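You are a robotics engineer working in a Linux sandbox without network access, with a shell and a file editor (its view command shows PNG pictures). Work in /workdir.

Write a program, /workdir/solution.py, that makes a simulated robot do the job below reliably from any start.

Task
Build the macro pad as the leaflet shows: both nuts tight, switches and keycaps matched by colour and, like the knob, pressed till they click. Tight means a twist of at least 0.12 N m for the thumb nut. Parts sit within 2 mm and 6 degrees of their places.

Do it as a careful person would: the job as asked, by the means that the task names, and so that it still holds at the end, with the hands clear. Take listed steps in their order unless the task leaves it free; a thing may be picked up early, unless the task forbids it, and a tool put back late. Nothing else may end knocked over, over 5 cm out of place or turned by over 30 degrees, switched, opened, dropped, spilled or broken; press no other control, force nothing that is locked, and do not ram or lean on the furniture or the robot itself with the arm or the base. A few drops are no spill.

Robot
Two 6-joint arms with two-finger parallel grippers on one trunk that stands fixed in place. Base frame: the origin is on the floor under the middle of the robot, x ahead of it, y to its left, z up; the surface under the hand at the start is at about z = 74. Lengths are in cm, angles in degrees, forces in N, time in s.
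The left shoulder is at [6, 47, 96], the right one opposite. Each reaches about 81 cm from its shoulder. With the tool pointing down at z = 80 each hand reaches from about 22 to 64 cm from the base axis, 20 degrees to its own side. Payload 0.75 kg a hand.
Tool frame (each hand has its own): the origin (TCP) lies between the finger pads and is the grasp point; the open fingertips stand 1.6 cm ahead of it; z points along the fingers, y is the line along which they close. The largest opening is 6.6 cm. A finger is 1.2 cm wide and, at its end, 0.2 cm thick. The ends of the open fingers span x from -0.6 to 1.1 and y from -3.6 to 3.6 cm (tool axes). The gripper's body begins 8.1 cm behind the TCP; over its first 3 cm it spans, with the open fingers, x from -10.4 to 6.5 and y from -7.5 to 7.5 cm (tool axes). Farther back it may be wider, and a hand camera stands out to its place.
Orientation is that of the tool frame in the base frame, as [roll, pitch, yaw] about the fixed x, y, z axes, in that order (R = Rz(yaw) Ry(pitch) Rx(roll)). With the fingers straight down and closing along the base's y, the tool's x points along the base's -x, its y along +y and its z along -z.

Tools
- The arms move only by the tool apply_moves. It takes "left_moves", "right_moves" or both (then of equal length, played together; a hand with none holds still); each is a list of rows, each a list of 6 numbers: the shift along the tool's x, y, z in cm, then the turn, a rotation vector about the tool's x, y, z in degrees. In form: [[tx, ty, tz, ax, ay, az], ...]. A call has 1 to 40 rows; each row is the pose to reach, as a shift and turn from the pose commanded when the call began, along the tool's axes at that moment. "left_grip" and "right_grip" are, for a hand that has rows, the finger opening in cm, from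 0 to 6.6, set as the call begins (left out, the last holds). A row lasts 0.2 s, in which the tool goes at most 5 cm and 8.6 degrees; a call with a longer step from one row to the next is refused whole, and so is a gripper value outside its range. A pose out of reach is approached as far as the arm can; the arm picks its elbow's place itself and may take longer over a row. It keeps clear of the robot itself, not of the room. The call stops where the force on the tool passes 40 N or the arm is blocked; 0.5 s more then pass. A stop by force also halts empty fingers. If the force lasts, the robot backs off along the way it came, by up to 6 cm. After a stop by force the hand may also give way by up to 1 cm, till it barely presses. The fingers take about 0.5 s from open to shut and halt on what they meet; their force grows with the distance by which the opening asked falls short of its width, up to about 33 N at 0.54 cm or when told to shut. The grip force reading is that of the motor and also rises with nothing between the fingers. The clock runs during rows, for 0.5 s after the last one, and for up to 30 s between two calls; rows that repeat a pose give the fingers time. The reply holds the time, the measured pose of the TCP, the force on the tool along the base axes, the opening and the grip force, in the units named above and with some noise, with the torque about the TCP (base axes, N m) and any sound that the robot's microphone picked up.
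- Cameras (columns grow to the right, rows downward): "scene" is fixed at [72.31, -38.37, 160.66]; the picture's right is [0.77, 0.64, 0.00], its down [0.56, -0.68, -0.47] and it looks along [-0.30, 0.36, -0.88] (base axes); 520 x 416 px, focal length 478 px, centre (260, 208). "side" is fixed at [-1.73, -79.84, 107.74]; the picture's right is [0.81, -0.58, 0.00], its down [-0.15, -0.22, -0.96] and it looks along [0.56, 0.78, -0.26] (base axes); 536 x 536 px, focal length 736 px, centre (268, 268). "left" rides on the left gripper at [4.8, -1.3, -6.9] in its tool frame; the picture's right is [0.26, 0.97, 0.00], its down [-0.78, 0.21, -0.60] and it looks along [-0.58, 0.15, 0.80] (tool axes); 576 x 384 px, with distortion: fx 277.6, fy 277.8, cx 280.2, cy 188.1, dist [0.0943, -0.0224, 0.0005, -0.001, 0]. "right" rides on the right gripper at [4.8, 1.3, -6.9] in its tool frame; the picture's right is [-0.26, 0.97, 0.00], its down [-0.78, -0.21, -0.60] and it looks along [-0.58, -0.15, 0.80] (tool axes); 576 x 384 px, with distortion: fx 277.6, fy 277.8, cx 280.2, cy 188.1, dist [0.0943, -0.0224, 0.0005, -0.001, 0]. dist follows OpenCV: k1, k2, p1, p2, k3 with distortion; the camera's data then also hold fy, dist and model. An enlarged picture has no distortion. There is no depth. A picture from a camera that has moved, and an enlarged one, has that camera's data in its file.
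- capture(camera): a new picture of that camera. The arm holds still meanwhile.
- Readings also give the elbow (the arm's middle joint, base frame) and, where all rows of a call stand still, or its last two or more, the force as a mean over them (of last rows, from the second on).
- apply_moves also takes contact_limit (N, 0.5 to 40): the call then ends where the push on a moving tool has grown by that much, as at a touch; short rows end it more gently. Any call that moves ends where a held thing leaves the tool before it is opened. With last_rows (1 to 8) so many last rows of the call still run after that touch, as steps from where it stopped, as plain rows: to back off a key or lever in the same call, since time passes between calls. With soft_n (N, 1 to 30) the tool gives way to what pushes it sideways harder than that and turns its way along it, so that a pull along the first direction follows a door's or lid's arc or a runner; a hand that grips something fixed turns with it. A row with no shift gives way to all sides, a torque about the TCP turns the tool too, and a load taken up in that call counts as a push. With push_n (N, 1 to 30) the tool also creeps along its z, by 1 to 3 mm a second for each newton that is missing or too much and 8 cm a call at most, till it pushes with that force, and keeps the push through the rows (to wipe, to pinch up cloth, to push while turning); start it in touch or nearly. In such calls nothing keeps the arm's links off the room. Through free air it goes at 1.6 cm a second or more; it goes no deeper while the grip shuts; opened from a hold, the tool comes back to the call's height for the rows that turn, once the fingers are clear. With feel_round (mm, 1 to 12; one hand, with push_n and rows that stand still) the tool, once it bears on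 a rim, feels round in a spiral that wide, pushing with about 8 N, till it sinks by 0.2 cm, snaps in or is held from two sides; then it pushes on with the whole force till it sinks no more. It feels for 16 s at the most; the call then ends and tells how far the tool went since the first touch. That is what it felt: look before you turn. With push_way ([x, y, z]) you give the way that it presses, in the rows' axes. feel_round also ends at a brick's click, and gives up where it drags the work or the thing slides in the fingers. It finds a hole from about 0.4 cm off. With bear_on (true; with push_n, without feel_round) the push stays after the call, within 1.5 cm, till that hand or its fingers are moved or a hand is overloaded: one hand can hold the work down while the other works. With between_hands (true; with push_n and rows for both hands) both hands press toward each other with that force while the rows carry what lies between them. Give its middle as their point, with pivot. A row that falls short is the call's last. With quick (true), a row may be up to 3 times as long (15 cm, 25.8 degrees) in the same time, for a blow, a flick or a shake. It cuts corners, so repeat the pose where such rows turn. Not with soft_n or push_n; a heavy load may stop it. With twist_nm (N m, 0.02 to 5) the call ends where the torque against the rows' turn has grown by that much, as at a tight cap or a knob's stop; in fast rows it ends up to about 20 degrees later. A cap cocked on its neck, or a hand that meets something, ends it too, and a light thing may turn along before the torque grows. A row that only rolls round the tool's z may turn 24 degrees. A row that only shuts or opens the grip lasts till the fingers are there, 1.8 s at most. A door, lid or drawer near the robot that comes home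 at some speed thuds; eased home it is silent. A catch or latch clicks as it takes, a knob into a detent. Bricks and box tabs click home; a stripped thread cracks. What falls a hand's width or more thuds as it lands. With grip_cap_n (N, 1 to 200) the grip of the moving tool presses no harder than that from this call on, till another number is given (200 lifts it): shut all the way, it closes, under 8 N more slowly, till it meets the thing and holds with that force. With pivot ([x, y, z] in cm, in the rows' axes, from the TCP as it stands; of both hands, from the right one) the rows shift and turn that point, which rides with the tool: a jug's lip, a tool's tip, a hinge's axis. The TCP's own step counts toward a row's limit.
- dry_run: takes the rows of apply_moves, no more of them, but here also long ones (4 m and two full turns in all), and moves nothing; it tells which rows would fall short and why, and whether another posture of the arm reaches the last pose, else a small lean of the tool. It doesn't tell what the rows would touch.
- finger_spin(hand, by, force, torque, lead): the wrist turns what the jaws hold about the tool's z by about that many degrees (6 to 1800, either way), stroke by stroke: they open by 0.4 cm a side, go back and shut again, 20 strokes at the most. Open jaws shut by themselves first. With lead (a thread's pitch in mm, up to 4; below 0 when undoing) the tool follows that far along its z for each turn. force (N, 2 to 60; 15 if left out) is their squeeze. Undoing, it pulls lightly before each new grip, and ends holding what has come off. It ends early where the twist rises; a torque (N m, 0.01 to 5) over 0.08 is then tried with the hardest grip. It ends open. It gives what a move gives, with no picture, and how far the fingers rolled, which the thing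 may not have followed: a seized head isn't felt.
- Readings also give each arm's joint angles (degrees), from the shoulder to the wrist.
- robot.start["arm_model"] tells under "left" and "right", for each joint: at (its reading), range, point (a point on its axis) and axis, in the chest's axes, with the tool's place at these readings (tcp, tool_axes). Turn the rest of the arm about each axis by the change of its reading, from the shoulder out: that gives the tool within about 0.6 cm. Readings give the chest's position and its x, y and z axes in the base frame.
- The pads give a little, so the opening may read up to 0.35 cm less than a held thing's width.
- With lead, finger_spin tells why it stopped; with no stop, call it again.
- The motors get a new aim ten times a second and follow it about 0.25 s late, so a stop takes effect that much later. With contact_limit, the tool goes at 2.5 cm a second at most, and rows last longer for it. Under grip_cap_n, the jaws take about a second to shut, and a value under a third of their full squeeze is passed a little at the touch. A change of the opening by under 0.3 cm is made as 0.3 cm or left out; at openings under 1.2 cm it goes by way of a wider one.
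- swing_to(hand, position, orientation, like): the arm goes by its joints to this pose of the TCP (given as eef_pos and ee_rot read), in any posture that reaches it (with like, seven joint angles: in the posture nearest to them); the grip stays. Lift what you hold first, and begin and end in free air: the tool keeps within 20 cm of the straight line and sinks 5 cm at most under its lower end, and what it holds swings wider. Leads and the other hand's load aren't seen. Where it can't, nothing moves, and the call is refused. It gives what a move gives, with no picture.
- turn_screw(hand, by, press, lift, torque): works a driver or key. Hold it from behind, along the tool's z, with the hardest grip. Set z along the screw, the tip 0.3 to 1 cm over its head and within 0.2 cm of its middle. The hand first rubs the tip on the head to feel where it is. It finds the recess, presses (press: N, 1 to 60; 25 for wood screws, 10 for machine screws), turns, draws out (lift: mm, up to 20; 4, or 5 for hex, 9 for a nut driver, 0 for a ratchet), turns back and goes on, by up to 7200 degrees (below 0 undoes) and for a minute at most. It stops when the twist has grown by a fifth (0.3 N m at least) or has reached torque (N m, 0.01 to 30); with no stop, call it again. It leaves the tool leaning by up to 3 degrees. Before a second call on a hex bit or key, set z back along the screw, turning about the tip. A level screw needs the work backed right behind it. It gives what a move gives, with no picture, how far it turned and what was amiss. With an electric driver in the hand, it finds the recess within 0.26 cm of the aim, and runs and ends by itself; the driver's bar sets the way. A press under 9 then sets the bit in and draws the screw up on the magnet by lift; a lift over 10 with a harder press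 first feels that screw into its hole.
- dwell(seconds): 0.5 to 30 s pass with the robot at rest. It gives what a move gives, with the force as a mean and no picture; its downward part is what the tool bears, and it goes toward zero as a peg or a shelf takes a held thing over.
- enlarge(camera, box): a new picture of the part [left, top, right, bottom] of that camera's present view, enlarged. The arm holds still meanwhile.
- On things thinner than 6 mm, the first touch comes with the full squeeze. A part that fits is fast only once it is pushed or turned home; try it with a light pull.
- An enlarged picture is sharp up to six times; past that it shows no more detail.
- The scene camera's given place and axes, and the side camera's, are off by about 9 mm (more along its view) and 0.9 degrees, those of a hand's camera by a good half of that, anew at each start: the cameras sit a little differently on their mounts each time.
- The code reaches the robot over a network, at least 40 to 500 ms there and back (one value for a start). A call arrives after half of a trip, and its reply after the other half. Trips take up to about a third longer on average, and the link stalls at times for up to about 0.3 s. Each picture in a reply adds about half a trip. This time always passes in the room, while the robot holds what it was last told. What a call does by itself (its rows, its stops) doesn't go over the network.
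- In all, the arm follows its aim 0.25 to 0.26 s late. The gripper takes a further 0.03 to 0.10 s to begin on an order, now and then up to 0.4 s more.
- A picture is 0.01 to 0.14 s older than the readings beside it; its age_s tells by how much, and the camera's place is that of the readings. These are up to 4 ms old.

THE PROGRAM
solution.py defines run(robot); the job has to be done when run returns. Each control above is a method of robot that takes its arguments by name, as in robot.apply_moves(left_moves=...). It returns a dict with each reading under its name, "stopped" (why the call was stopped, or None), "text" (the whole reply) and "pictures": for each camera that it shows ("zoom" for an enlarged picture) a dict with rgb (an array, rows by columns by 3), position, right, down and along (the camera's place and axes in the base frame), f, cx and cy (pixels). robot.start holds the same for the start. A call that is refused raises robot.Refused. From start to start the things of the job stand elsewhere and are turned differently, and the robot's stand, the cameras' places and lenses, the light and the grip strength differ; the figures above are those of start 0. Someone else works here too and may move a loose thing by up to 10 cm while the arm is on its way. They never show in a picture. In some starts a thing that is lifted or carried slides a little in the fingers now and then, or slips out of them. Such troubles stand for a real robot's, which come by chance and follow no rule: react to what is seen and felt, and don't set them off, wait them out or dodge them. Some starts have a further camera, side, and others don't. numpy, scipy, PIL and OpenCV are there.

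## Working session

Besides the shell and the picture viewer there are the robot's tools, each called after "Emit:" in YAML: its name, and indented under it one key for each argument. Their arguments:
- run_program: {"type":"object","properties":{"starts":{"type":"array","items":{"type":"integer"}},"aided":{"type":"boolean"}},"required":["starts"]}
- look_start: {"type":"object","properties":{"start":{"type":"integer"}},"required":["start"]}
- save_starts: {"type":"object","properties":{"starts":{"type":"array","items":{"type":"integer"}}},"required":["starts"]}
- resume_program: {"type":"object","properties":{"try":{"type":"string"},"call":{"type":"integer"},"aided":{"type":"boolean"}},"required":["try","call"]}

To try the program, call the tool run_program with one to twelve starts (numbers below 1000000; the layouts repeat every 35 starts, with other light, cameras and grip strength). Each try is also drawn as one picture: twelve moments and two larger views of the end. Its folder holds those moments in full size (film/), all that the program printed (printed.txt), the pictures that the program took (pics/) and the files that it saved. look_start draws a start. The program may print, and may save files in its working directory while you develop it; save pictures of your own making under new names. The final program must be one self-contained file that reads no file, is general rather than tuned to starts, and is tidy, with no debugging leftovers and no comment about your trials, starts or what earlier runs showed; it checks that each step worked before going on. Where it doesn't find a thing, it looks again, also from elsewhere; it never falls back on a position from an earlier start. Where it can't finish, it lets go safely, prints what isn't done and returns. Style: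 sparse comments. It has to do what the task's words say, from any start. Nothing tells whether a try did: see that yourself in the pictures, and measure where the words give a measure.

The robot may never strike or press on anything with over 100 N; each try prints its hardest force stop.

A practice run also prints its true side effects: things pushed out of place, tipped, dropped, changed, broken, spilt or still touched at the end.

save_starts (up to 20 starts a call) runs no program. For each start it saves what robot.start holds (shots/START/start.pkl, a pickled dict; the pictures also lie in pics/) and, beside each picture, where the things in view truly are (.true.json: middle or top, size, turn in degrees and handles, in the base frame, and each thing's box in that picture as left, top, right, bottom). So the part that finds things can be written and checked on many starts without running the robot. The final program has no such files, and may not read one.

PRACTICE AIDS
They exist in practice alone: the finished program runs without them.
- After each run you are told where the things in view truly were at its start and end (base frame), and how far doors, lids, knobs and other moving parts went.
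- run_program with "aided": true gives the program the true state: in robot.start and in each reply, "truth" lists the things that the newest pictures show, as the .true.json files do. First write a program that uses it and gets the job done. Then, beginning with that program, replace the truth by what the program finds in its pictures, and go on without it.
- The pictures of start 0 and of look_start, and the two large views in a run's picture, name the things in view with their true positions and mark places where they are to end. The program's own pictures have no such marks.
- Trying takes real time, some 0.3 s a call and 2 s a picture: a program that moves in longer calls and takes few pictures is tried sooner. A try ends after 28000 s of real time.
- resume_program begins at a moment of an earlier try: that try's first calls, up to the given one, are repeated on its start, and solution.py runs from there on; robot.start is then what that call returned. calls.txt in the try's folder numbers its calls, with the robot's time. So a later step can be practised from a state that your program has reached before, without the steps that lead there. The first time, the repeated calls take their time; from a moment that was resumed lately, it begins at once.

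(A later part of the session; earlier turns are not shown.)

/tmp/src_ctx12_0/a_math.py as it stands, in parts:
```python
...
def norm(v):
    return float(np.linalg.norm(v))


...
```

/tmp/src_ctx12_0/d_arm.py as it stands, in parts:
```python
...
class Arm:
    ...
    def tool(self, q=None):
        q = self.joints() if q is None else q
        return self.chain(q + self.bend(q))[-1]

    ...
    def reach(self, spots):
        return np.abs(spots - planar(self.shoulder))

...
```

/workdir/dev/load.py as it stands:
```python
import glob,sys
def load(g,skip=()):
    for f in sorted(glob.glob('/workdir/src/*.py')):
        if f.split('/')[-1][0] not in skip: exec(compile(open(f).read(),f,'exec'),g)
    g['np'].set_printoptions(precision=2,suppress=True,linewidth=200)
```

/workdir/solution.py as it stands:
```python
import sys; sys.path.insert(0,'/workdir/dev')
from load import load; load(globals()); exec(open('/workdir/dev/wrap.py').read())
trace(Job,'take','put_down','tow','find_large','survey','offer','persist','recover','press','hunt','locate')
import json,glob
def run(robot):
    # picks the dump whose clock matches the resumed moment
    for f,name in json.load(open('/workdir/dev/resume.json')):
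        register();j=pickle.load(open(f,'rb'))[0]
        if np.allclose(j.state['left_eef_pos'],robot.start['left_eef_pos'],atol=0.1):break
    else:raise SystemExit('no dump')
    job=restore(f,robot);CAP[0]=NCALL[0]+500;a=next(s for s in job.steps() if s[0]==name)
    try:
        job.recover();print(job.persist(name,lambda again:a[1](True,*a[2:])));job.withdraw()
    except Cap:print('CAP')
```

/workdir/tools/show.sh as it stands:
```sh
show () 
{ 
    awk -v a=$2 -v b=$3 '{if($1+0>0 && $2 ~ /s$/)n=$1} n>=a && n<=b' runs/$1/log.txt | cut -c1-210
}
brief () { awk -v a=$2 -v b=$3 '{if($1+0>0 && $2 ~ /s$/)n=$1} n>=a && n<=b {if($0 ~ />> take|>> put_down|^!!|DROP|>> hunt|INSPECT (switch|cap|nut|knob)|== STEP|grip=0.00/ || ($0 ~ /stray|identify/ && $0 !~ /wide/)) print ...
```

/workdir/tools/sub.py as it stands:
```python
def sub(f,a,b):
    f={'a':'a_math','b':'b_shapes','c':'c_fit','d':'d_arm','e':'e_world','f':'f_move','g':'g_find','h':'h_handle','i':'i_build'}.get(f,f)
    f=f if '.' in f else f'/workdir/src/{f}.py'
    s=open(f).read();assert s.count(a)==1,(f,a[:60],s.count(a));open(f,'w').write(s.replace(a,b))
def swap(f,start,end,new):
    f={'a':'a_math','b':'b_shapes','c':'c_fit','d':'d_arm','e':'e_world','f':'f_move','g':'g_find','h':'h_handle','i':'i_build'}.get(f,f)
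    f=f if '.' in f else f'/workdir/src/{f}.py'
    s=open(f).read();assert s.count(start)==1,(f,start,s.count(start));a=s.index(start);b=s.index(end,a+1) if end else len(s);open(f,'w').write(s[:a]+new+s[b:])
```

```bash
cd /workdir; . tools/show.sh; show 051_start217 0 262 | cut -c1-170 | grep -v "fit plate 0.[2-6]" | grep -v "fit plate.*\[.*\] *$" | head -70; echo; show 052_start207 0 225 | cut -c1-170 | grep ">>\|!!\|sink\|grip=0.00\|search"
```

```text
>> recover [193]
208 374s l apply 1r -> [38.88, -2.29, 81.67] F[4.7, -6.4, 0.1] Tz0.0 w0.0 g20.5 
209 375s l apply 2r grip=2.60 -> [38.77, -2.21, 81.53] F[-1.6, 1.8, -1.3] Tz-0.05 w2.6 g0.2 
210 377s l apply 5r -> [38.73, -2.11, 83.01] F[-1.4, 0.3, -2.6] Tz0.01 w2.6 g0.1 
<< recover 
>> persist the plate  [195]
>> locate plate [195]
<< locate plate
211 383s l apply 29r grip=6.60 -> [37.66, 4.21, 103.48] F[5.8, -7.4, 3.2] Tz-0.06 w6.6 g0.1 
212 383s l enlar camera=left box=[94, 0, 464, 246] 
      search plate 0.82 326 [ 5.07  2.66 -2.62  0.05  0.09 20.84] 
>> locate plate [201]
<< locate plate
>> locate plate [201]
<< locate plate
>> locate plate [201]
<< locate plate
>> locate plate [201]
<< locate plate
213 388s l apply 14r grip=6.60 -> [38.11, 6.44, 93.03] F[1.2, -0.2, 2.1] Tz0.06 w6.6 g0.0 
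214 388s l enlar camera=left box=[128, 0, 431, 201] 
      search pad 0.81 861 [-0.06  0.04  0.07  0.66  0.3  15.99] 
      fit pad 0.8 1349 [ 0.    0.01 -0.01  0.33  0.02 -0.02] 
>> locate plate  [204]
<< locate plate
>> take plate way(right a180 l14 sl14 p0 o2.8 c5.6 [24. -3.]) [204]
215 394s l apply 19r -> [25.87, 39.2, 97.89] F[2.2, -0.6, 1.5] Tz-0.06 w6.6 g0.0 
216 399s r apply 24r grip=2.80 -> [41.21, -0.7, 82.64] F[-4.0, -6.3, 0.2] Tz0.04 w2.77 g0.1 
217 399s r enlar camera=right box=[117, 2, 447, 222] 
      search plate 0.97 507 [ 0.02  0.18 -0.07 -0.44 -0.16  5.24] 
218 403s r apply 12r -> [43.05, -0.45, 76.73] F[-2.5, -3.7, 1.4] Tz-0.03 w2.77 g0.1 
219 404s r apply 2r -> [43.15, -0.63, 76.73] F[-1.7, -2.4, -0.7] Tz0.04 w2.77 g0.1 
220 405s r apply 2r -> [43.18, -0.61, 76.48] F[-3.0, -3.1, 2.3] Tz0.01 w2.77 g0.1 
221 406s r apply 2r -> [43.19, -0.73, 76.03] F[-2.0, -2.5, 1.7] Tz-0.06 w2.77 g0.0 
222 408s r apply 2r -> [43.2, -0.68, 75.77] F[-3.5, -4.5, 1.0] Tz-0.06 w2.77 g0.0 
      sink -0.1 [0.04 0.01 0.1 ] [-0.68 -0.06 -0.08]
223 409s r apply 3r grip=0.00 -> [43.2, -0.67, 75.77] F[-5.0, -6.3, 2.7] Tz-0.07 w1.65 g28.2 
224 411s r apply 5r -> [43.19, -0.68, 78.3] F[1.6, 2.4, -3.2] Tz-0.03 w1.65 g28.4 
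<< take True
>> put_down  [218]
225 418s r apply 34r -> [26.56, -3.89, 81.45] F[6.0, 2.2, 2.3] Tz-0.36 w1.69 g27.6 
226 420s r apply 3r -> [26.35, -4.1, 79.37] F[6.8, 2.7, 0.5] Tz-0.42 w1.71 g27.7 
227 420s r enlar camera=right box=[0, 0, 576, 384] 
      search plate 0.37 327 [ 0.08 -0.08 -0.04  0.04 14.22 -1.05] 
228 422s r apply 6r -> [26.34, -3.94, 77.85] F[5.7, -2.4, 14.6] Tz-0.27 w1.68 g27.9 
229 423s r apply 2r -> [26.31, -3.91, 77.78] F[8.1, -1.5, 13.5] Tz-0.13 w1.67 g28.7 
      sink 1.71 [-0.91 -0.16 -1.71] [-1.39 -0.33 -0.15]
!! the plate: something lies where the plate was to go
>> recover [230]
230 424s r apply 1r -> [26.31, -3.87, 77.77] F[5.4, -0.3, 6.6] Tz-0.35 w1.67 g27.3 
231 426s r apply 7r -> [26.46, -4.07, 80.65] F[6.6, 2.7, -3.1] Tz-0.27 w1.68 g28.0 
>> put_down  [232]
232 430s r apply 16r -> [21.18, 5.63, 78.74] F[-1.3, -0.7, 1.1] Tz-0.03 w1.65 g28.5 
233 430s r enlar camera=right box=[0, 0, 576, 384] 
      search plate 0.78 321 [ 0.18  0.03  0.11  1.52  2.02 -0.95] 
234 433s r apply 7r -> [24.28, 5.23, 76.51] F[-3.9, -6.7, -0.4] Tz0.0 w1.65 g28.3 
235 434s r apply 2r -> [24.23, 5.41, 76.45] F[-1.4, -1.4, 0.8] Tz0.01 w1.65 g27.9 
236 435s r apply 2r -> [24.22, 5.38, 76.29] F[-2.7, -6.3, 4.5] Tz-0.06 w1.65 g27.7 
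237 436s r apply 2r -> [24.23, 5.39, 76.3] F[-3.0, -4.0, 3.5] Tz-0.06 w1.65 g27.7 
238 438s r apply 2r -> [24.24, 5.43, 76.29] F[-1.5, -2.8, 4.6] Tz-0.05 w1.65 g27.7 
239 439s r apply 2r -> [24.25, 5.45, 76.31] F[-2.3, -3.5, 7.0] Tz-0.04 w1.65 g27.8 
      sink 0.19 [-0.06  0.03 -0.19] [ 0.54  0.82 -0.35]
240 440s r apply 1r -> [24.23, 5.43, 76.32] F[0.9, 2.9, -1.7] Tz0.04 w1.65 g27.1 
241 441s r apply 2r grip=3.00 -> [24.2, 5.41, 76.34] F[2.5, 3.3, 0.7] Tz0.0 w3.02 g0.1 
242 443s r apply 7r -> [24.95, 4.76, 79.46] F[1.9, 6.2, -2.5] Tz-0.03 w3.05 g0.1 
<< put_down 
<< recover 
>> locate plate [250]
<< locate plate
243 450s r apply 32r -> [25.5, -39.85, 98.42] F[2.2, 1.8, 0.9] Tz0.02 w3.05 g0.1 

>> recover [199]
>> persist the plate  [201]
>> locate plate [201]
      search plate 0.91 352 [  2.24   1.84  -1.32 -16.18   1.15  -5.93] 
>> locate plate [204]
>> locate plate [204]
>> locate plate [204]
>> locate plate [204]
      search pad 0.78 900 [-0.02 -0.02 -0.01 -0.23 -0.59 16.18] 
>> locate plate  [207]
      search pad 0.78 579 [ 0.01  0.02  0.03  0.1  -0.44  0.04] 
>> take plate way(left a0 l0 sl0 p1 o6.6 c1.4 None) [210]
      search plate 0.95 527 [ 0.03 -0.02 -0.04 -1.2  -0.55  4.86] 
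      sink 1.39 [-0.06  0.08 -1.39] [ 0.09  0.14 -0.07]
!! the plate: the fingers do not get down beside the part
>> recover [217]
>> locate plate [220]
      search plate 0.91 293 [  0.3   -0.21  -1.29 -16.6    1.15  -6.06] 
>> locate plate [223]
>> locate plate [223]
>> locate plate [223]
>> locate plate [223]
      search pad 0.78 894 [ 0.02 -0.03 -0.03 -0.26 -0.47 15.96] 
>> locate plate  [227]
>> take plate way(left a0 l-14 sl14 p0 o2.8 c0.4 [28. 24.]) [227]
      search plate 0.94 395 [ 0.01 -0.02 -0.07 -0.71 -0.74  4.89] 
      sink 0.0 [-0.09  0.07 -0.  ] [ 0.01  0.1  -0.01]
215 413s l apply 3r grip=0.00 -> [44.42, 17.47, 76.43] F[-3.8, 1.7, 3.2] Tz0.02 w1.65 g32.9 
>> put_down  [240]
      sink 0.09 [ 0.01 -0.   -0.09] [0.17 0.06 0.11]
```

```bash
cd /workdir && PYTHONPATH=tools python -c "
from sub import *
sub('h','''                              & (arm.reach(SPOTS) < 57 + 20 * norm(tool[:2, 2])))''','''                              & (SPOTS.real > STAND_X + 3 + norm(thing.half)) & (arm.reach(SPOTS) < 57 + 20 * norm(tool[:2, 2])))''')"; cp dev/droptest.py solution.py
```

```text
(no output)
```

Emit:
run_program:
  starts: [218,219,220,221,222,223,224,225,226,227,228,215]

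```text
start 218: the program ran to its end; ended at 2086 s after 1122 calls; force stops 0; side effects: none; picture: runs/053_start218/film.png
truly, at the start (base frame, cm): macro pad case middle [48.8, 15.9, 75.6], turned -104.0 degrees; circuit board middle [37.0, 16.1, 75.9], turned -99.0 degrees; switch plate middle [44.7, 34.0, 75.5], turned -88.0 degrees; thumb nut middle [35.2, 21.2, 74.5], turned 47.0 degrees; thumb nut middle [35.2, 3.7, 74.5], turned -76.0 degrees; pad switch middle [40.5, 2.1, 74.8], turned -111.0 degrees; pad switch middle [23.1, -1.7, 74.8], turned -13.0 degrees; pad switch middle [37.3, -12.6, 74.8], turned 3.0 degrees; pad switch middle [31.9, -17.5, 74.8], turned 0.0 degrees; pad switch middle [40.7, 7.7, 74.8], turned -70.0 degrees; pad switch middle [37.5, -2.5, 74.8], turned -91.0 degrees; pad switch middle [42.4, -2.6, 74.8], turned -47.0 degrees; pad keycap middle [46.9, -0.6, 74.6], turned 139.0 degrees; pad keycap middle [42.3, -9.2, 74.6], turned -87.0 degrees; pad keycap middle [51.2, -11.1, 74.6], turned -108.0 degrees; pad keycap middle [54.7, -22.5, 74.6], turned 151.0 degrees
truly, at the end (base frame, cm): macro pad case middle [47.6, 16.4, 75.6], turned -94.0 degrees; circuit board middle [47.9, 16.4, 76.5], turned -94.0 degrees; switch plate middle [47.6, 16.4, 76.0], turned -94.0 degrees; thumb nut middle [35.3, 21.2, 74.5], turned 49.0 degrees; thumb nut middle [48.0, 22.8, 77.3], turned -57.0 degrees; pad switch middle [40.5, 2.1, 74.8], turned -111.0 degrees; pad switch middle [49.5, 20.2, 76.6], turned 176.0 degrees; pad switch middle [37.3, -12.6, 74.8], turned 3.0 degrees; pad switch middle [31.9, -17.5, 74.8], turned 0.0 degrees; pad switch middle [49.1, 15.0, 76.6], turned -4.0 degrees; pad switch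 middle [37.5, -2.5, 74.8], turned -91.0 degrees; pad switch middle [49.3, 17.6, 76.6], turned -95.0 degrees; pad keycap middle [46.9, -0.6, 74.6], turned 139.0 degrees; pad keycap middle [49.1, 15.0, 77.5], turned -94.0 degrees; pad keycap middle [51.2, -11.1, 74.6], turned -108.0 degrees; pad keycap middle [54.7, -22.5, 74.6], turned 151.0 degrees
the board: injected drop [157]
the board: stopped in row 6 (left hand): the held thing left the tool; the commanded pose is now the  [297]
the yellow switch: injected drop [476]
the orange switch: injected drop [618]
the red switch: injected drop [706]
the yellow cap: injected drop [889]
the knob: injected drop [1037]
end cpu 102 real 1668 [1122]

start 219: the program ran to its end; ended at 1701 s after 1035 calls; force stops 0; side effects: none; picture: runs/053_start219/film.png
truly, at the start (base frame, cm): macro pad case middle [45.2, 9.4, 75.6], turned -93.0 degrees; circuit board middle [29.7, 7.2, 75.3], turned 111.0 degrees; switch plate middle [51.9, 28.8, 75.5], turned -85.0 degrees; thumb nut middle [35.1, 24.6, 74.5], turned 125.0 degrees; thumb nut middle [36.5, 17.4, 74.5], turned 55.0 degrees; pad switch middle [42.6, -1.8, 74.8], turned -7.0 degrees; pad switch middle [38.7, -9.7, 74.8], turned -99.0 degrees; pad switch middle [23.9, -6.4, 74.8], turned -143.0 degrees; pad switch middle [25.1, -11.7, 74.8], turned 126.0 degrees; pad switch middle [55.6, -3.3, 74.8], turned -6.0 degrees; pad switch middle [33.6, -7.6, 74.8], turned -77.0 degrees; pad switch middle [39.1, -17.5, 74.8], turned 7.0 degrees; pad keycap middle [38.0, 0.7, 74.6], turned 42.0 degrees; pad keycap middle [50.1, -3.8, 74.6], turned 90.0 degrees; pad keycap middle [44.6, -16.3, 74.6], turned -110.0 degrees; pad keycap middle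 [54.9, -22.8, 74.6], turned -71.0 degrees
truly, at the end (base frame, cm): macro pad case middle [42.9, 11.1, 75.6], turned -114.0 degrees; circuit board middle [43.2, 10.9, 76.5], turned -114.0 degrees; switch plate middle [43.0, 11.0, 76.0], turned -114.0 degrees; thumb nut middle [35.1, 24.6, 74.5], turned 125.0 degrees; thumb nut middle [45.5, 16.9, 77.3], turned 77.0 degrees; pad switch middle [42.6, -1.8, 74.8], turned -7.0 degrees; pad switch middle [46.0, 14.0, 76.6], turned 156.0 degrees; pad switch middle [23.9, -6.4, 74.8], turned -143.0 degrees; pad switch middle [25.1, -11.7, 74.8], turned 126.0 degrees; pad switch middle [43.9, 9.2, 76.6], turned -23.0 degrees; pad switch middle [33.6, -7.6, 74.8], turned -77.0 degrees; pad switch middle [45.0, 11.6, 76.6], turned -114.0 degrees; pad keycap middle [38.0, 0.7, 74.6], turned 42.0 degrees; pad keycap middle [43.9, 9.2, 77.5], turned -24.0 degrees; pad keycap middle [44.6, -16.3, 74.6], turned -110.0 degrees; pad keycap middle [54.9, -22.8, 74.6], turned -71.0 degrees
the board: injected drop [104]
the yellow switch: injected drop [319]
the orange switch: injected drop [429]
the yellow cap: injected drop [662]
the orange cap: injected drop [772]
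the orange cap: the fingers do not get down beside the part [795]
the orange cap: the fingers do not get down beside the part [812]
the orange cap: the fingers do not get down beside the part [824]
the knob: injected drop [943]
end cpu 95 real 1405 [1035]

start 220: the program ran to its end; ended at 258 s after 139 calls; force stops 0; side effects: none; picture: runs/053_start220/film.png
truly, at the start (base frame, cm): macro pad case middle [48.6, 20.9, 75.6], turned -83.0 degrees; circuit board middle [37.1, 43.2, 76.5], turned 30.0 degrees; switch plate middle [46.5, 43.4, 75.5], turned -72.0 degrees; thumb nut middle [36.4, 19.9, 74.5], turned 148.0 degrees; thumb nut middle [31.5, 22.8, 74.5], turned -73.0 degrees; pad switch middle [26.8, 13.5, 74.8], turned -143.0 degrees; pad switch middle [44.6, -8.7, 74.8], turned 147.0 degrees; pad switch middle [40.7, -4.0, 74.8], turned -94.0 degrees; pad switch middle [41.9, -12.8, 74.8], turned -122.0 degrees; pad switch middle [39.5, 6.3, 74.8], turned 128.0 degrees; pad switch middle [32.7, 3.4, 74.8], turned -57.0 degrees; pad switch middle [44.9, 4.6, 74.8], turned -81.0 degrees; pad keycap middle [40.1, 10.6, 74.6], turned -116.0 degrees; pad keycap middle [46.2, 8.7, 74.6], turned -81.0 degrees; pad keycap middle [38.3, 0.2, 74.6], turned -128.0 degrees; pad keycap middle [51.0, -6.5, 74.6], turned -125.0 degrees
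truly, at the end (base frame, cm): macro pad case middle [48.6, 20.9, 75.6], turned -83.0 degrees; circuit board middle [55.4, 25.6, 75.3], turned -80.0 degrees; switch plate middle [46.5, 43.4, 75.5], turned -72.0 degrees; thumb nut middle [36.4, 19.9, 74.5], turned 148.0 degrees; thumb nut middle [31.5, 22.8, 74.5], turned -73.0 degrees; pad switch middle [26.8, 13.5, 74.8], turned -143.0 degrees; pad switch middle [44.6, -8.7, 74.8], turned 147.0 degrees; pad switch middle [40.7, -4.0, 74.8], turned -94.0 degrees; pad switch middle [41.9, -12.8, 74.8], turned -122.0 degrees; pad switch middle [39.5, 6.3, 74.8], turned 128.0 degrees; pad switch middle [32.7, 3.4, 74.8], turned -57.0 degrees; pad switch middle [44.9, 4.6, 74.8], turned -81.0 degrees; pad keycap middle [40.1, 10.6, 74.6], turned -116.0 degrees; pad keycap middle [46.2, 8.7, 74.6], turned -81.0 degrees; pad keycap middle [38.3, 0.2, 74.6], turned -128.0 degrees; pad keycap middle [51.0, -6.5, 74.6], turned -125.0 degrees
the board: injected drop [92]
the board: no way to take the board [99]
the board: no way to take the board [105]
the board: no way to take the board [111]
the board: no way to take the board [117]
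the board: no way to take the board [123]
the board: no way to take the board [129]
the board: no way to take the board [135]
FAILED the board [135]
end cpu 15 real 186 [139]

start 221: the program ran to its end; ended at 2710 s after 1425 calls; force stops 0; side effects: none; picture: runs/053_start221/film.png
truly, at the start (base frame, cm): macro pad case middle [52.4, 13.8, 75.6], turned -162.0 degrees; circuit board middle [45.5, 36.6, 76.1], turned -55.0 degrees; switch plate middle [54.5, 31.6, 75.5], turned -67.0 degrees; thumb nut middle [33.7, 15.8, 74.5], turned 158.0 degrees; thumb nut middle [31.2, 4.8, 74.5], turned 60.0 degrees; pad switch middle [39.6, 4.3, 74.8], turned -177.0 degrees; pad switch middle [40.3, -10.1, 74.8], turned 7.0 degrees; pad switch middle [44.4, -8.9, 74.8], turned -84.0 degrees; pad switch middle [40.6, -28.4, 74.8], turned 169.0 degrees; pad switch middle [54.5, 0.6, 74.8], turned -71.0 degrees; pad switch middle [45.9, -3.6, 74.8], turned -115.0 degrees; pad switch middle [48.0, -17.7, 74.8], turned -75.0 degrees; pad keycap middle [48.2, 4.1, 74.6], turned -93.0 degrees; pad keycap middle [59.1, 0.5, 74.6], turned -24.0 degrees; pad keycap middle [45.7, -12.5, 74.6], turned -78.0 degrees; pad keycap middle [55.0, -30.5, 74.6], turned -37.0 degrees
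truly, at the end (base frame, cm): macro pad case middle [47.8, 14.6, 75.6], turned -158.0 degrees; circuit board middle [47.9, 14.4, 76.5], turned -158.0 degrees; switch plate middle [47.9, 14.6, 76.0], turned -158.0 degrees; thumb nut middle [33.7, 15.8, 74.5], turned 158.0 degrees; thumb nut middle [53.8, 17.0, 77.3], turned 84.0 degrees; pad switch middle [39.6, 4.3, 74.8], turned -177.0 degrees; pad switch middle [52.1, 14.6, 76.6], turned -158.0 degrees; pad switch middle [44.4, -8.9, 74.8], turned -84.0 degrees; pad switch middle [40.6, -28.4, 74.8], turned 169.0 degrees; pad switch middle [47.3, 12.6, 76.6], turned -158.0 degrees; pad switch middle [45.9, -3.6, 74.8], turned -115.0 degrees; pad switch middle [49.7, 13.6, 76.6], turned 112.0 degrees; pad keycap middle [48.2, 4.1, 74.6], turned -93.0 degrees; pad keycap middle [47.3, 12.6, 77.5], turned 113.0 degrees; pad keycap middle [45.7, -12.5, 74.6], turned -78.0 degrees; pad keycap middle [55.0, -30.5, 74.6], turned -37.0 degrees
the board: injected drop [109]
the board: the board cannot be got hold of [200]
the board: the board cannot be got hold of [286]
the board: the board cannot be got hold of [372]
the board: the board cannot be got hold of [462]
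the yellow switch: injected drop [731]
the orange switch: injected drop [858]
the red switch: injected drop [1003]
the orange cap: injected drop [1179]
the knob: injected drop [1315]
end cpu 180 real 2119 [1425]

start 222: the program ran to its end; ended at 1616 s after 1015 calls; force stops 0; side effects: none; picture: runs/053_start222/film.png
truly, at the start (base frame, cm): macro pad case middle [53.8, 10.6, 75.6], turned 90.0 degrees; circuit board middle [37.2, 24.4, 75.3], turned -135.0 degrees; switch plate middle [56.3, 28.5, 75.5], turned -90.0 degrees; thumb nut middle [47.1, 7.4, 74.5], turned 124.0 degrees; thumb nut middle [38.2, 6.8, 74.5], turned 93.0 degrees; pad switch middle [41.9, 9.0, 74.8], turned -131.0 degrees; pad switch middle [31.3, -5.1, 74.8], turned -96.0 degrees; pad switch middle [44.4, -8.5, 74.8], turned 69.0 degrees; pad switch middle [39.5, -22.5, 74.8], turned -38.0 degrees; pad switch middle [38.9, -1.5, 74.8], turned -156.0 degrees; pad switch middle [43.3, -13.5, 74.8], turned -103.0 degrees; pad switch middle [46.0, -20.5, 74.8], turned -144.0 degrees; pad keycap middle [51.7, -1.0, 74.6], turned -70.0 degrees; pad keycap middle [51.5, -7.1, 74.6], turned -104.0 degrees; pad keycap middle [54.8, -16.2, 74.6], turned -125.0 degrees; pad keycap middle [60.9, -18.4, 74.6], turned -119.0 degrees
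truly, at the end (base frame, cm): macro pad case middle [44.5, 12.0, 75.6], turned 24.0 degrees; circuit board middle [44.4, 12.2, 76.5], turned 24.0 degrees; switch plate middle [44.5, 12.0, 76.0], turned 25.0 degrees; thumb nut middle [38.7, 9.4, 77.3], turned 95.0 degrees; thumb nut middle [17.0, 8.3, 5.5], turned -45.0 degrees; pad switch middle [38.4, 16.3, 74.8], turned -133.0 degrees; pad switch middle [40.2, 11.8, 76.6], turned 25.0 degrees; pad switch middle [44.4, -8.5, 74.8], turned 69.0 degrees; pad switch middle [39.5, -22.5, 74.8], turned -38.0 degrees; pad switch middle [45.0, 14.0, 76.6], turned -66.0 degrees; pad switch middle [43.3, -13.5, 74.8], turned -103.0 degrees; pad switch middle [42.6, 12.9, 76.6], turned -65.0 degrees; pad keycap middle [51.7, -1.0, 74.6], turned -70.0 degrees; pad keycap middle [45.0, 14.0, 77.5], turned -65.0 degrees; pad keycap middle [54.8, -16.2, 74.6], turned -125.0 degrees; pad keycap middle [60.9, -18.4, 74.6], turned -119.0 degrees
the board: injected drop [226]
the plate: injected drop [293]
nut: injected drop [350]
the yellow switch: injected drop [392]
the knob: injected drop [780]
the knob: the knob is not to be found [873]
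end cpu 91 real 1506 [1015]

start 223: the program ran to its end; ended at 1781 s after 1008 calls; force stops 0; side effects: none; picture: runs/053_start223/film.png
truly, at the start (base frame, cm): macro pad case middle [52.6, 12.8, 75.6], turned -85.0 degrees; circuit board middle [38.4, 23.9, 75.3], turned -78.0 degrees; switch plate middle [54.0, 33.0, 75.5], turned -97.0 degrees; thumb nut middle [44.0, 11.3, 74.5], turned -20.0 degrees; thumb nut middle [32.4, 15.2, 74.5], turned -146.0 degrees; pad switch middle [36.6, 12.9, 74.8], turned -159.0 degrees; pad switch middle [41.2, -2.5, 74.8], turned -18.0 degrees; pad switch middle [40.6, -14.2, 74.8], turned -87.0 degrees; pad switch middle [37.8, -9.0, 74.8], turned -62.0 degrees; pad switch middle [35.9, 5.5, 74.8], turned -1.0 degrees; pad switch middle [41.0, 3.4, 74.8], turned 109.0 degrees; pad switch middle [46.6, -14.6, 74.8], turned -40.0 degrees; pad keycap middle [53.9, -0.7, 74.6], turned 152.0 degrees; pad keycap middle [53.2, -5.5, 74.6], turned -109.0 degrees; pad keycap middle [49.0, -0.7, 74.6], turned -116.0 degrees; pad keycap middle [55.6, -20.4, 74.6], turned -146.0 degrees
truly, at the end (base frame, cm): macro pad case middle [47.6, 15.3, 75.6], turned -126.0 degrees; circuit board middle [47.9, 15.1, 76.5], turned -126.0 degrees; switch plate middle [47.7, 15.2, 76.0], turned -126.0 degrees; thumb nut middle [48.6, 18.2, 76.8], turned -40.0 degrees; thumb nut middle [51.4, 20.5, 77.3], turned -139.0 degrees; pad switch middle [36.6, 12.9, 74.8], turned -159.0 degrees; pad switch middle [51.2, 17.4, 76.6], turned 54.0 degrees; pad switch middle [40.6, -14.2, 74.8], turned -87.0 degrees; pad switch middle [37.8, -9.0, 74.8], turned -62.0 degrees; pad switch middle [48.2, 13.2,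 76.6], turned -36.0 degrees; pad switch middle [41.0, 3.4, 74.8], turned 109.0 degrees; pad switch middle [49.7, 15.3, 76.6], turned -126.0 degrees; pad keycap middle [53.9, -0.7, 74.6], turned 152.0 degrees; pad keycap middle [48.2, 13.2, 77.5], turned 54.0 degrees; pad keycap middle [49.0, -0.7, 74.6], turned -116.0 degrees; pad keycap middle [55.6, -20.4, 74.6], turned -146.0 degrees
the board: injected drop [120]
nut: injected drop [282]
the yellow switch: injected drop [351]
the orange switch: injected drop [462]
the red switch: injected drop [609]
the yellow cap: injected drop [689]
the orange cap: injected drop [786]
the orange cap: the fingers do not get down beside the part [813]
the knob: injected drop [926]
end cpu 81 real 1506 [1008]

start 224: the program ran to its end; ended at 1426 s after 782 calls; force stops 0; side effects: none; picture: runs/053_start224/film.png
truly, at the start (base frame, cm): macro pad case middle [46.0, 13.2, 75.6], turned -88.0 degrees; circuit board middle [36.8, 39.6, 76.2], turned -107.0 degrees; switch plate middle [50.5, 37.6, 75.5], turned -92.0 degrees; thumb nut middle [38.6, 23.6, 74.5], turned 144.0 degrees; thumb nut middle [34.7, 13.4, 74.5], turned -116.0 degrees; pad switch middle [27.6, 10.8, 74.8], turned 132.0 degrees; pad switch middle [30.1, 3.1, 74.8], turned -26.0 degrees; pad switch middle [38.5, 4.6, 74.8], turned 167.0 degrees; pad switch middle [24.4, -11.8, 74.8], turned -12.0 degrees; pad switch middle [40.6, 0.0, 74.8], turned -9.0 degrees; pad switch middle [56.1, 1.1, 74.8], turned -78.0 degrees; pad switch middle [39.9, -6.6, 74.8], turned -85.0 degrees; pad keycap middle [56.8, 5.6, 74.6], turned -99.0 degrees; pad keycap middle [47.4, -4.1, 74.6], turned -61.0 degrees; pad keycap middle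 [53.4, -8.8, 74.6], turned -123.0 degrees; pad keycap middle [38.4, -14.6, 74.6], turned -92.0 degrees
truly, at the end (base frame, cm): macro pad case middle [44.5, 14.0, 75.6], turned -100.0 degrees; circuit board middle [44.8, 13.9, 76.5], turned -100.0 degrees; switch plate middle [44.5, 13.9, 76.0], turned -100.0 degrees; thumb nut middle [38.6, 23.6, 74.5], turned 144.0 degrees; thumb nut middle [45.6, 20.3, 77.3], turned -105.0 degrees; pad switch middle [27.6, 10.8, 74.8], turned 132.0 degrees; pad switch middle [46.8, 17.5, 76.6], turned -100.0 degrees; pad switch middle [38.5, 4.6, 74.8], turned 167.0 degrees; pad switch middle [24.4, -11.8, 74.8], turned -12.0 degrees; pad switch middle [45.9, 12.4, 76.6], turned -100.0 degrees; pad switch middle [56.1, 1.1, 74.8], turned -78.0 degrees; pad switch middle [46.3, 14.9, 76.6], turned 170.0 degrees; pad keycap middle [56.8, 5.6, 74.6], turned -99.0 degrees; pad keycap middle [45.9, 12.4, 77.5], turned -100.0 degrees; pad keycap middle [53.4, -8.8, 74.6], turned -123.0 degrees; pad keycap middle [38.4, -14.6, 74.6], turned -92.0 degrees
the board: injected drop [102]
the yellow switch: injected drop [254]
the red switch: injected drop [406]
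the orange cap: injected drop [543]
the orange cap: the left hand cannot reach [49.4 23.9 76.9] [585]
the knob: injected drop [685]
end cpu 38 real 1166 [782]

start 225: the program ran to its end; ended at 1459 s after 930 calls; force stops 0; side effects: none; picture: runs/053_start225/film.png
truly, at the start (base frame, cm): macro pad case middle [50.0, 5.6, 75.6], turned -82.0 degrees; circuit board middle [39.5, 2.9, 75.3], turned 72.0 degrees; switch plate middle [49.7, 31.1, 75.5], turned -105.0 degrees; thumb nut middle [41.2, 21.6, 74.5], turned 165.0 degrees; thumb nut middle [33.3, 5.8, 74.5], turned -77.0 degrees; pad switch middle [29.9, 1.4, 74.8], turned 120.0 degrees; pad switch middle [33.7, -5.7, 74.8], turned -96.0 degrees; pad switch middle [38.4, -5.5, 74.8], turned -82.0 degrees; pad switch middle [33.0, -23.7, 74.8], turned 47.0 degrees; pad switch middle [44.1, -10.6, 74.8], turned -164.0 degrees; pad switch middle [59.2, -4.0, 74.8], turned -50.0 degrees; pad switch middle [43.2, -15.8, 74.8], turned -92.0 degrees; pad keycap middle [49.4, -9.0, 74.6], turned -111.0 degrees; pad keycap middle [45.3, -6.8, 74.6], turned -142.0 degrees; pad keycap middle [55.2, -6.0, 74.6], turned -69.0 degrees; pad keycap middle [46.1, -24.3, 74.6], turned -80.0 degrees
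truly, at the end (base frame, cm): macro pad case middle [34.4, 18.1, 75.6], turned -54.0 degrees; circuit board middle [34.6, 18.2, 76.5], turned -54.0 degrees; switch plate middle [34.3, 18.1, 76.0], turned -54.0 degrees; thumb nut middle [30.6, 23.3, 77.3], turned 152.0 degrees; thumb nut middle [32.5, 5.6, 74.5], turned -72.0 degrees; pad switch middle [29.9, 1.4, 74.8], turned 120.0 degrees; pad switch middle [33.4, 22.2, 76.6], turned -54.0 degrees; pad switch middle [38.4, -5.5, 74.8], turned -82.0 degrees; pad switch middle [33.0, -23.7, 74.8], turned 47.0 degrees; pad switch middle [36.4, 17.9, 76.6], turned -144.0 degrees; pad switch middle [59.2, -4.0, 74.8], turned -50.0 degrees; pad switch middle [34.9, 20.1, 76.6], turned -54.0 degrees; pad keycap middle [49.4, -9.0, 74.6], turned -111.0 degrees; pad keycap middle [36.4, 17.9, 77.5], turned 36.0 degrees; pad keycap middle [55.2, -6.0, 74.6], turned -69.0 degrees; pad keycap middle [46.1, -24.3, 74.6], turned -80.0 degrees
the plate: injected drop [223]
the yellow switch: injected drop [383]
the orange switch: injected drop [499]
the red switch: injected drop [577]
the yellow cap: injected drop [661]
the orange cap: injected drop [750]
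the knob: injected drop [846]
end cpu 61 real 1197 [930]

start 226: the program ran to its end; ended at 2092 s after 1068 calls; force stops 0; side effects: none; picture: runs/053_start226/film.png
truly, at the start (base frame, cm): macro pad case middle [43.8, 11.8, 75.6], turned -72.0 degrees; circuit board middle [37.6, 30.6, 76.3], turned 30.0 degrees; switch plate middle [49.6, 35.2, 75.5], turned -96.0 degrees; thumb nut middle [46.3, 24.4, 74.5], turned 32.0 degrees; thumb nut middle [30.0, 10.1, 74.5], turned -150.0 degrees; pad switch middle [31.9, -0.2, 74.8], turned -49.0 degrees; pad switch middle [37.5, -6.6, 74.8], turned 176.0 degrees; pad switch middle [42.6, -14.5, 74.8], turned 73.0 degrees; pad switch middle [38.2, -20.7, 74.8], turned -99.0 degrees; pad switch middle [40.7, -0.8, 74.8], turned -52.0 degrees; pad switch middle [36.9, -2.6, 74.8], turned -90.0 degrees; pad switch middle [43.3, -9.6, 74.8], turned -103.0 degrees; pad keycap middle [53.1, 12.6, 74.6], turned -134.0 degrees; pad keycap middle [45.3, -1.3, 74.6], turned 4.0 degrees; pad keycap middle [53.3, -9.3, 74.6], turned -123.0 degrees; pad keycap middle [49.3, -2.7, 74.6], turned 26.0 degrees
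truly, at the end (base frame, cm): macro pad case middle [41.9, 14.9, 75.6], turned -75.0 degrees; circuit board middle [42.2, 14.9, 76.5], turned -75.0 degrees; switch plate middle [41.9, 14.9, 76.0], turned -75.0 degrees; thumb nut middle [40.3, 21.1, 77.3], turned 26.0 degrees; thumb nut middle [30.0, 10.1, 74.5], turned -150.0 degrees; pad switch middle [31.9, -0.2, 74.8], turned -49.0 degrees; pad switch middle [42.4, 19.1, 76.6], turned 15.0 degrees; pad switch middle [42.6, -14.5, 74.8], turned 73.0 degrees; pad switch middle [38.2, -20.7, 74.8], turned -99.0 degrees; pad switch middle [43.8, 14.1, 76.6], turned -75.0 degrees; pad switch middle [36.9, -2.6, 74.8], turned -90.0 degrees; pad switch middle [43.1, 16.6, 76.6], turned -165.0 degrees; pad keycap middle [53.1, 12.6, 74.6], turned -134.0 degrees; pad keycap middle [43.8, 14.1, 77.5], turned -75.0 degrees; pad keycap middle [53.3, -9.3, 74.6], turned -123.0 degrees; pad keycap middle [49.3, -2.7, 74.6], turned 26.0 degrees
the plate: injected drop [189]
the orange switch: injected drop [368]
the red switch: injected drop [468]
the red switch: the switch is not to be found [562]
the red switch: the switch is not to be found [641]
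the yellow cap: injected drop [740]
the yellow cap: the cap is not to be found [827]
the orange cap: injected drop [900]
the knob: injected drop [972]
end cpu 162 real 1664 [1068]

start 227: the program ran to its end; ended at 2701 s after 1788 calls; force stops 0; side effects: none; picture: runs/053_start227/film.png
truly, at the start (base frame, cm): macro pad case middle [44.8, 10.6, 75.6], turned -178.0 degrees; circuit board middle [29.7, 34.5, 76.0], turned 179.0 degrees; switch plate middle [46.6, 30.0, 75.5], turned -87.0 degrees; thumb nut middle [37.8, 19.0, 74.5], turned 174.0 degrees; thumb nut middle [30.1, 2.7, 74.5], turned -150.0 degrees; pad switch middle [34.4, 1.2, 74.8], turned 142.0 degrees; pad switch middle [23.3, 4.4, 74.8], turned -22.0 degrees; pad switch middle [31.7, -2.7, 74.8], turned -88.0 degrees; pad switch middle [31.5, -15.8, 74.8], turned -119.0 degrees; pad switch middle [39.8, 1.5, 74.8], turned -39.0 degrees; pad switch middle [47.3, 3.4, 74.8], turned 29.0 degrees; pad switch middle [39.5, -4.9, 74.8], turned -87.0 degrees; pad keycap middle [43.7, -2.9, 74.6], turned -161.0 degrees; pad keycap middle [53.3, 2.8, 74.6], turned -73.0 degrees; pad keycap middle [45.9, -12.6, 74.6], turned 113.0 degrees; pad keycap middle [38.3, -12.2, 74.6], turned 89.0 degrees
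truly, at the end (base frame, cm): macro pad case middle [43.8, 12.4, 75.6], turned -162.0 degrees; circuit board middle [43.9, 12.2, 76.5], turned -162.0 degrees; switch plate middle [43.8, 12.5, 76.0], turned -161.0 degrees; thumb nut middle [38.0, 18.8, 74.5], turned -177.0 degrees; thumb nut middle [49.9, 12.9, 76.8], turned -135.0 degrees; pad switch middle [34.4, 1.2, 74.8], turned 142.0 degrees; pad switch middle [48.0, 12.2, 76.6], turned -71.0 degrees; pad switch middle [31.7, -2.7, 74.8], turned -88.0 degrees; pad switch middle [31.5, -15.8, 74.8], turned -119.0 degrees; pad switch middle [43.1, 10.5, 76.6], turned 19.0 degrees; pad switch middle [47.3, 3.4, 74.8], turned 29.0 degrees; pad switch middle [45.6, 11.4, 76.6], turned 19.0 degrees; pad keycap middle [43.7, -2.9, 74.6], turned -161.0 degrees; pad keycap middle [43.1, 10.5, 77.5], turned 19.0 degrees; pad keycap middle [45.9, -12.6, 74.6], turned 113.0 degrees; pad keycap middle [38.3, -12.2, 74.6], turned 89.0 degrees
the plate: injected drop [250]
nut: injected drop [385]
nut: the nut does not enter its place [498]
nut: the nut does not enter its place [612]
nut: the nut does not enter its place [744]
nut: the nut does not enter its place [852]
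nut: the nut does not enter its place [986]
nut: the nut does not enter its place [1107]
nut: the nut does not enter its place [1223]
FAILED nut [1223]
the yellow cap: injected drop [1451]
the orange cap: injected drop [1536]
the knob: injected drop [1714]
end cpu 97 real 2523 [1788]

start 228: the program ran to its end; ended at 1529 s after 877 calls; force stops 0; side effects: none; picture: runs/053_start228/film.png
truly, at the start (base frame, cm): macro pad case middle [43.6, 20.0, 75.6], turned -93.0 degrees; circuit board middle [31.3, 21.2, 75.3], turned -143.0 degrees; switch plate middle [52.6, 41.4, 75.5], turned -77.0 degrees; thumb nut middle [29.5, 13.6, 74.5], turned 1.0 degrees; thumb nut middle [34.5, 9.8, 74.5], turned -13.0 degrees; pad switch middle [39.5, 4.0, 74.8], turned 99.0 degrees; pad switch middle [32.8, 4.2, 74.8], turned -87.0 degrees; pad switch middle [44.8, -9.8, 74.8], turned 55.0 degrees; pad switch middle [32.8, -3.8, 74.8], turned 104.0 degrees; pad switch middle [38.8, 9.3, 74.8], turned -114.0 degrees; pad switch middle [41.9, -4.2, 74.8], turned -87.0 degrees; pad switch middle [53.4, 6.5, 74.8], turned 75.0 degrees; pad keycap middle [48.3, 6.2, 74.6], turned -113.0 degrees; pad keycap middle [49.9, -0.8, 74.6], turned -55.0 degrees; pad keycap middle [58.3, -7.7, 74.6], turned -72.0 degrees; pad keycap middle [37.6, -2.5, 74.6], turned -72.0 degrees
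truly, at the end (base frame, cm): macro pad case middle [43.6, 20.0, 75.6], turned -93.0 degrees; circuit board middle [43.9, 20.0, 76.5], turned -93.0 degrees; switch plate middle [43.6, 20.0, 76.0], turned -94.0 degrees; thumb nut middle [30.9, 14.1, 74.5], turned 2.0 degrees; thumb nut middle [44.0, 26.4, 77.3], turned 12.0 degrees; pad switch middle [39.5, 4.0, 74.8], turned 99.0 degrees; pad switch middle [45.5, 23.8, 76.6], turned -93.0 degrees; pad switch middle [44.8, -9.8, 74.8], turned 55.0 degrees; pad switch middle [32.8, -3.8, 74.8], turned 104.0 degrees; pad switch middle [45.1, 18.6, 76.6], turned 176.0 degrees; pad switch middle [41.9, -4.2, 74.8], turned -87.0 degrees; pad switch middle [45.3, 21.2, 76.6], turned -4.0 degrees; pad keycap middle [48.3, 6.2, 74.6], turned -113.0 degrees; pad keycap middle [45.1, 18.6, 77.5], turned -93.0 degrees; pad keycap middle [58.3, -7.7, 74.6], turned -72.0 degrees; pad keycap middle [37.6, -2.5, 74.6], turned -72.0 degrees
the board: injected drop [90]
the plate: injected drop [145]
nut: injected drop [257]
the yellow switch: injected drop [302]
the red switch: injected drop [489]
the red switch: the arm does not get there [510]
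the red switch: the arm does not get there [518]
the yellow cap: injected drop [640]
the orange cap: injected drop [720]
the knob: injected drop [786]
end cpu 56 real 1241 [877]

start 215: the program ran to its end; ended at 1594 s after 928 calls; force stops 0; side effects: none; picture: runs/053_start215/film.png
truly, at the start (base frame, cm): macro pad case middle [44.4, 3.0, 75.6], turned -99.0 degrees; circuit board middle [34.0, 9.4, 75.3], turned -108.0 degrees; switch plate middle [47.7, 29.0, 75.5], turned -77.0 degrees; thumb nut middle [44.3, 14.6, 74.5], turned 47.0 degrees; thumb nut middle [38.6, -8.3, 74.5], turned -85.0 degrees; pad switch middle [26.6, -2.2, 74.8], turned 75.0 degrees; pad switch middle [31.6, -9.3, 74.8], turned -97.0 degrees; pad switch middle [29.0, -14.6, 74.8], turned -56.0 degrees; pad switch middle [41.2, -16.8, 74.8], turned 26.0 degrees; pad switch middle [30.8, -3.6, 74.8], turned 57.0 degrees; pad switch middle [54.7, -8.7, 74.8], turned -115.0 degrees; pad switch middle [35.6, -17.0, 74.8], turned -95.0 degrees; pad keycap middle [36.7, -4.1, 74.6], turned -4.0 degrees; pad keycap middle [47.0, -8.7, 74.6], turned -103.0 degrees; pad keycap middle [41.5, -23.3, 74.6], turned -75.0 degrees; pad keycap middle [48.9, -22.3, 74.6], turned 11.0 degrees
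truly, at the end (base frame, cm): macro pad case middle [43.7, 9.9, 75.6], turned -111.0 degrees; circuit board middle [43.9, 9.8, 76.5], turned -112.0 degrees; switch plate middle [43.6, 9.9, 76.0], turned -111.0 degrees; thumb nut middle [46.0, 15.9, 77.3], turned 75.0 degrees; thumb nut middle [38.6, -8.3, 74.5], turned -85.0 degrees; pad switch middle [26.6, -2.2, 74.8], turned 75.0 degrees; pad switch middle [46.5, 12.9, 76.6], turned -21.0 degrees; pad switch middle [29.0, -14.6, 74.8], turned -56.0 degrees; pad switch middle [41.2, -16.8, 74.8], turned 26.0 degrees; pad switch middle [44.7, 8.1, 76.6], turned 69.0 degrees; pad switch middle [54.7, -8.7, 74.8], turned -115.0 degrees; pad switch middle [45.6, 10.5, 76.6], turned -111.0 degrees; pad keycap middle [36.7, -6.4, 74.6], turned -78.0 degrees; pad keycap middle [44.7, 8.1, 77.5], turned 159.0 degrees; pad keycap middle [41.5, -23.3, 74.6], turned -75.0 degrees; pad keycap middle [48.9, -22.3, 74.6], turned 11.0 degrees
the yellow switch: injected drop [224]
the orange switch: injected drop [383]
the orange switch: the arm does not get there [423]
the red switch: injected drop [542]
the red switch: the arm does not get there [620]
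the yellow cap: injected drop [722]
the orange cap: injected drop [796]
the knob: injected drop [862]
end cpu 62 real 1308 [928]
```

```bash
cd /workdir; . tools/show.sh; show 053_start221 109 135 | cut -c1-150 | grep ">> take\|!!\|sink\|grip=0.00\|search\|enlar"; show 053_start221 450 500 | cut -c1-150 | grep ">> take\|!!\|sink\|grip=0.00"|tail -12; ls runs/053_start221/ov | sort -n | awk '$1+0>110 && $1+0<135' | tr '\n' ' '
```

```text
109 189s l apply 3r grip=0.00 -> [48.64, 29.35, 80.35] F[-3.9, 2.1, 1.2] Tz0.03 w0.0 g26.0 
!! the board: injected drop
114 196s l enlar camera=left box=[94, 0, 463, 246] 
      search board 0.57 216 [  5.51   1.41   1.09  -5.16  -5.57 112.64] 
      search board 0.57 215 [ 1.3   0.69 -3.79 -3.54  0.36  3.23] 
116 201s l enlar camera=left box=[128, 0, 430, 201] 
      search case 0.79 506 [-0.02  0.   -0.01  0.21  0.13 15.91] 
118 206s l enlar camera=left box=[92, 0, 474, 254] 
      search case 0.85 368 [ 0.03  0.02  0.03  0.13 -0.19  0.09] 
>> take board way(left a0 l0 sl0 p1 o6.5 c0.5 None) [149]
120 212s l enlar camera=left box=[112, 0, 456, 229] 
      search board 0.45 334 [-0.97  0.42 -1.08 -4.78 -1.    4.74] 
122 215s l enlar camera=left box=[92, 0, 464, 247] 
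      search board 0.58 239 [  0.82   0.76   0.22  -5.16  -5.2  113.15] 
      search board 0.57 250 [ 0.98 -0.06 -1.9  -9.08 -2.16  3.04] 
124 223s l enlar camera=left box=[93, 0, 473, 253] 
      search case 0.86 367 [-0.02 -0.02  0.01  0.12 -0.05  0.03] 
>> take board way(left a0 l0 sl0 p1 o6.5 c0.5 None) [161]
126 229s l enlar camera=left box=[114, 0, 458, 229] 
      search board 0.35 346 [-0.86  0.14 -0.35 -5.28  1.4   5.41] 
128 233s l enlar camera=left box=[93, 0, 465, 247] 
      search board 0.56 206 [  0.61  -0.29   1.87  -1.28  -4.22 113.27] 
      search board 0.56 252 [ 1.02  0.15 -2.01 -4.95 -2.92  2.79] 
130 241s l enlar camera=left box=[92, 0, 469, 251] 
      search case 0.86 369 [-0.01  0.01  0.    0.1  -0.02 -0.01] 
>> take board way(left a0 l0 sl0 p1 o6.5 c0.5 None) [174]
132 246s l enlar camera=left box=[115, 0, 457, 227] 
      search board 0.36 349 [-0.91  0.45 -0.33 -0.13  1.17  5.05] 
134 250s l enlar camera=left box=[93, 0, 464, 247] 
      search board 0.58 199 [  0.66   0.46   0.35  -5.6   -7.62 112.96] 
      search board 0.56 225 [-1.58 -0.01 -1.9  -3.02 -1.35  2.64] 
>> take board way(left a0 l0 sl0 p1 o6.5 c0.6 None) [740]
>> take board way(left a0 l0 sl0 p1 o6.5 c0.5 None) [751]
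!! the board: the board cannot be got hold of
>> take board way(left a180 l0 sl0 p1 o6.5 c0.4 None) [768]
>> take board way(left a180 l0 sl0 p1 o6.5 c0.4 None) [779]
>> take board way(left a180 l0 sl0 p1 o6.5 c0.4 None) [789]
>> take board way(left a180 l0 sl0 p1 o6.5 c0.5 None) [802]
>> take board way(left a180 l0 sl0 p1 o6.5 c0.4 None) [813]
>> take board way(left a180 l0 sl0 p1 o6.5 c0.5 None) [820]
114.jpg 116.jpg 118.jpg 120.jpg 122.jpg 124.jpg 126.jpg 128.jpg 130.jpg 132.jpg 134.jpg 
```

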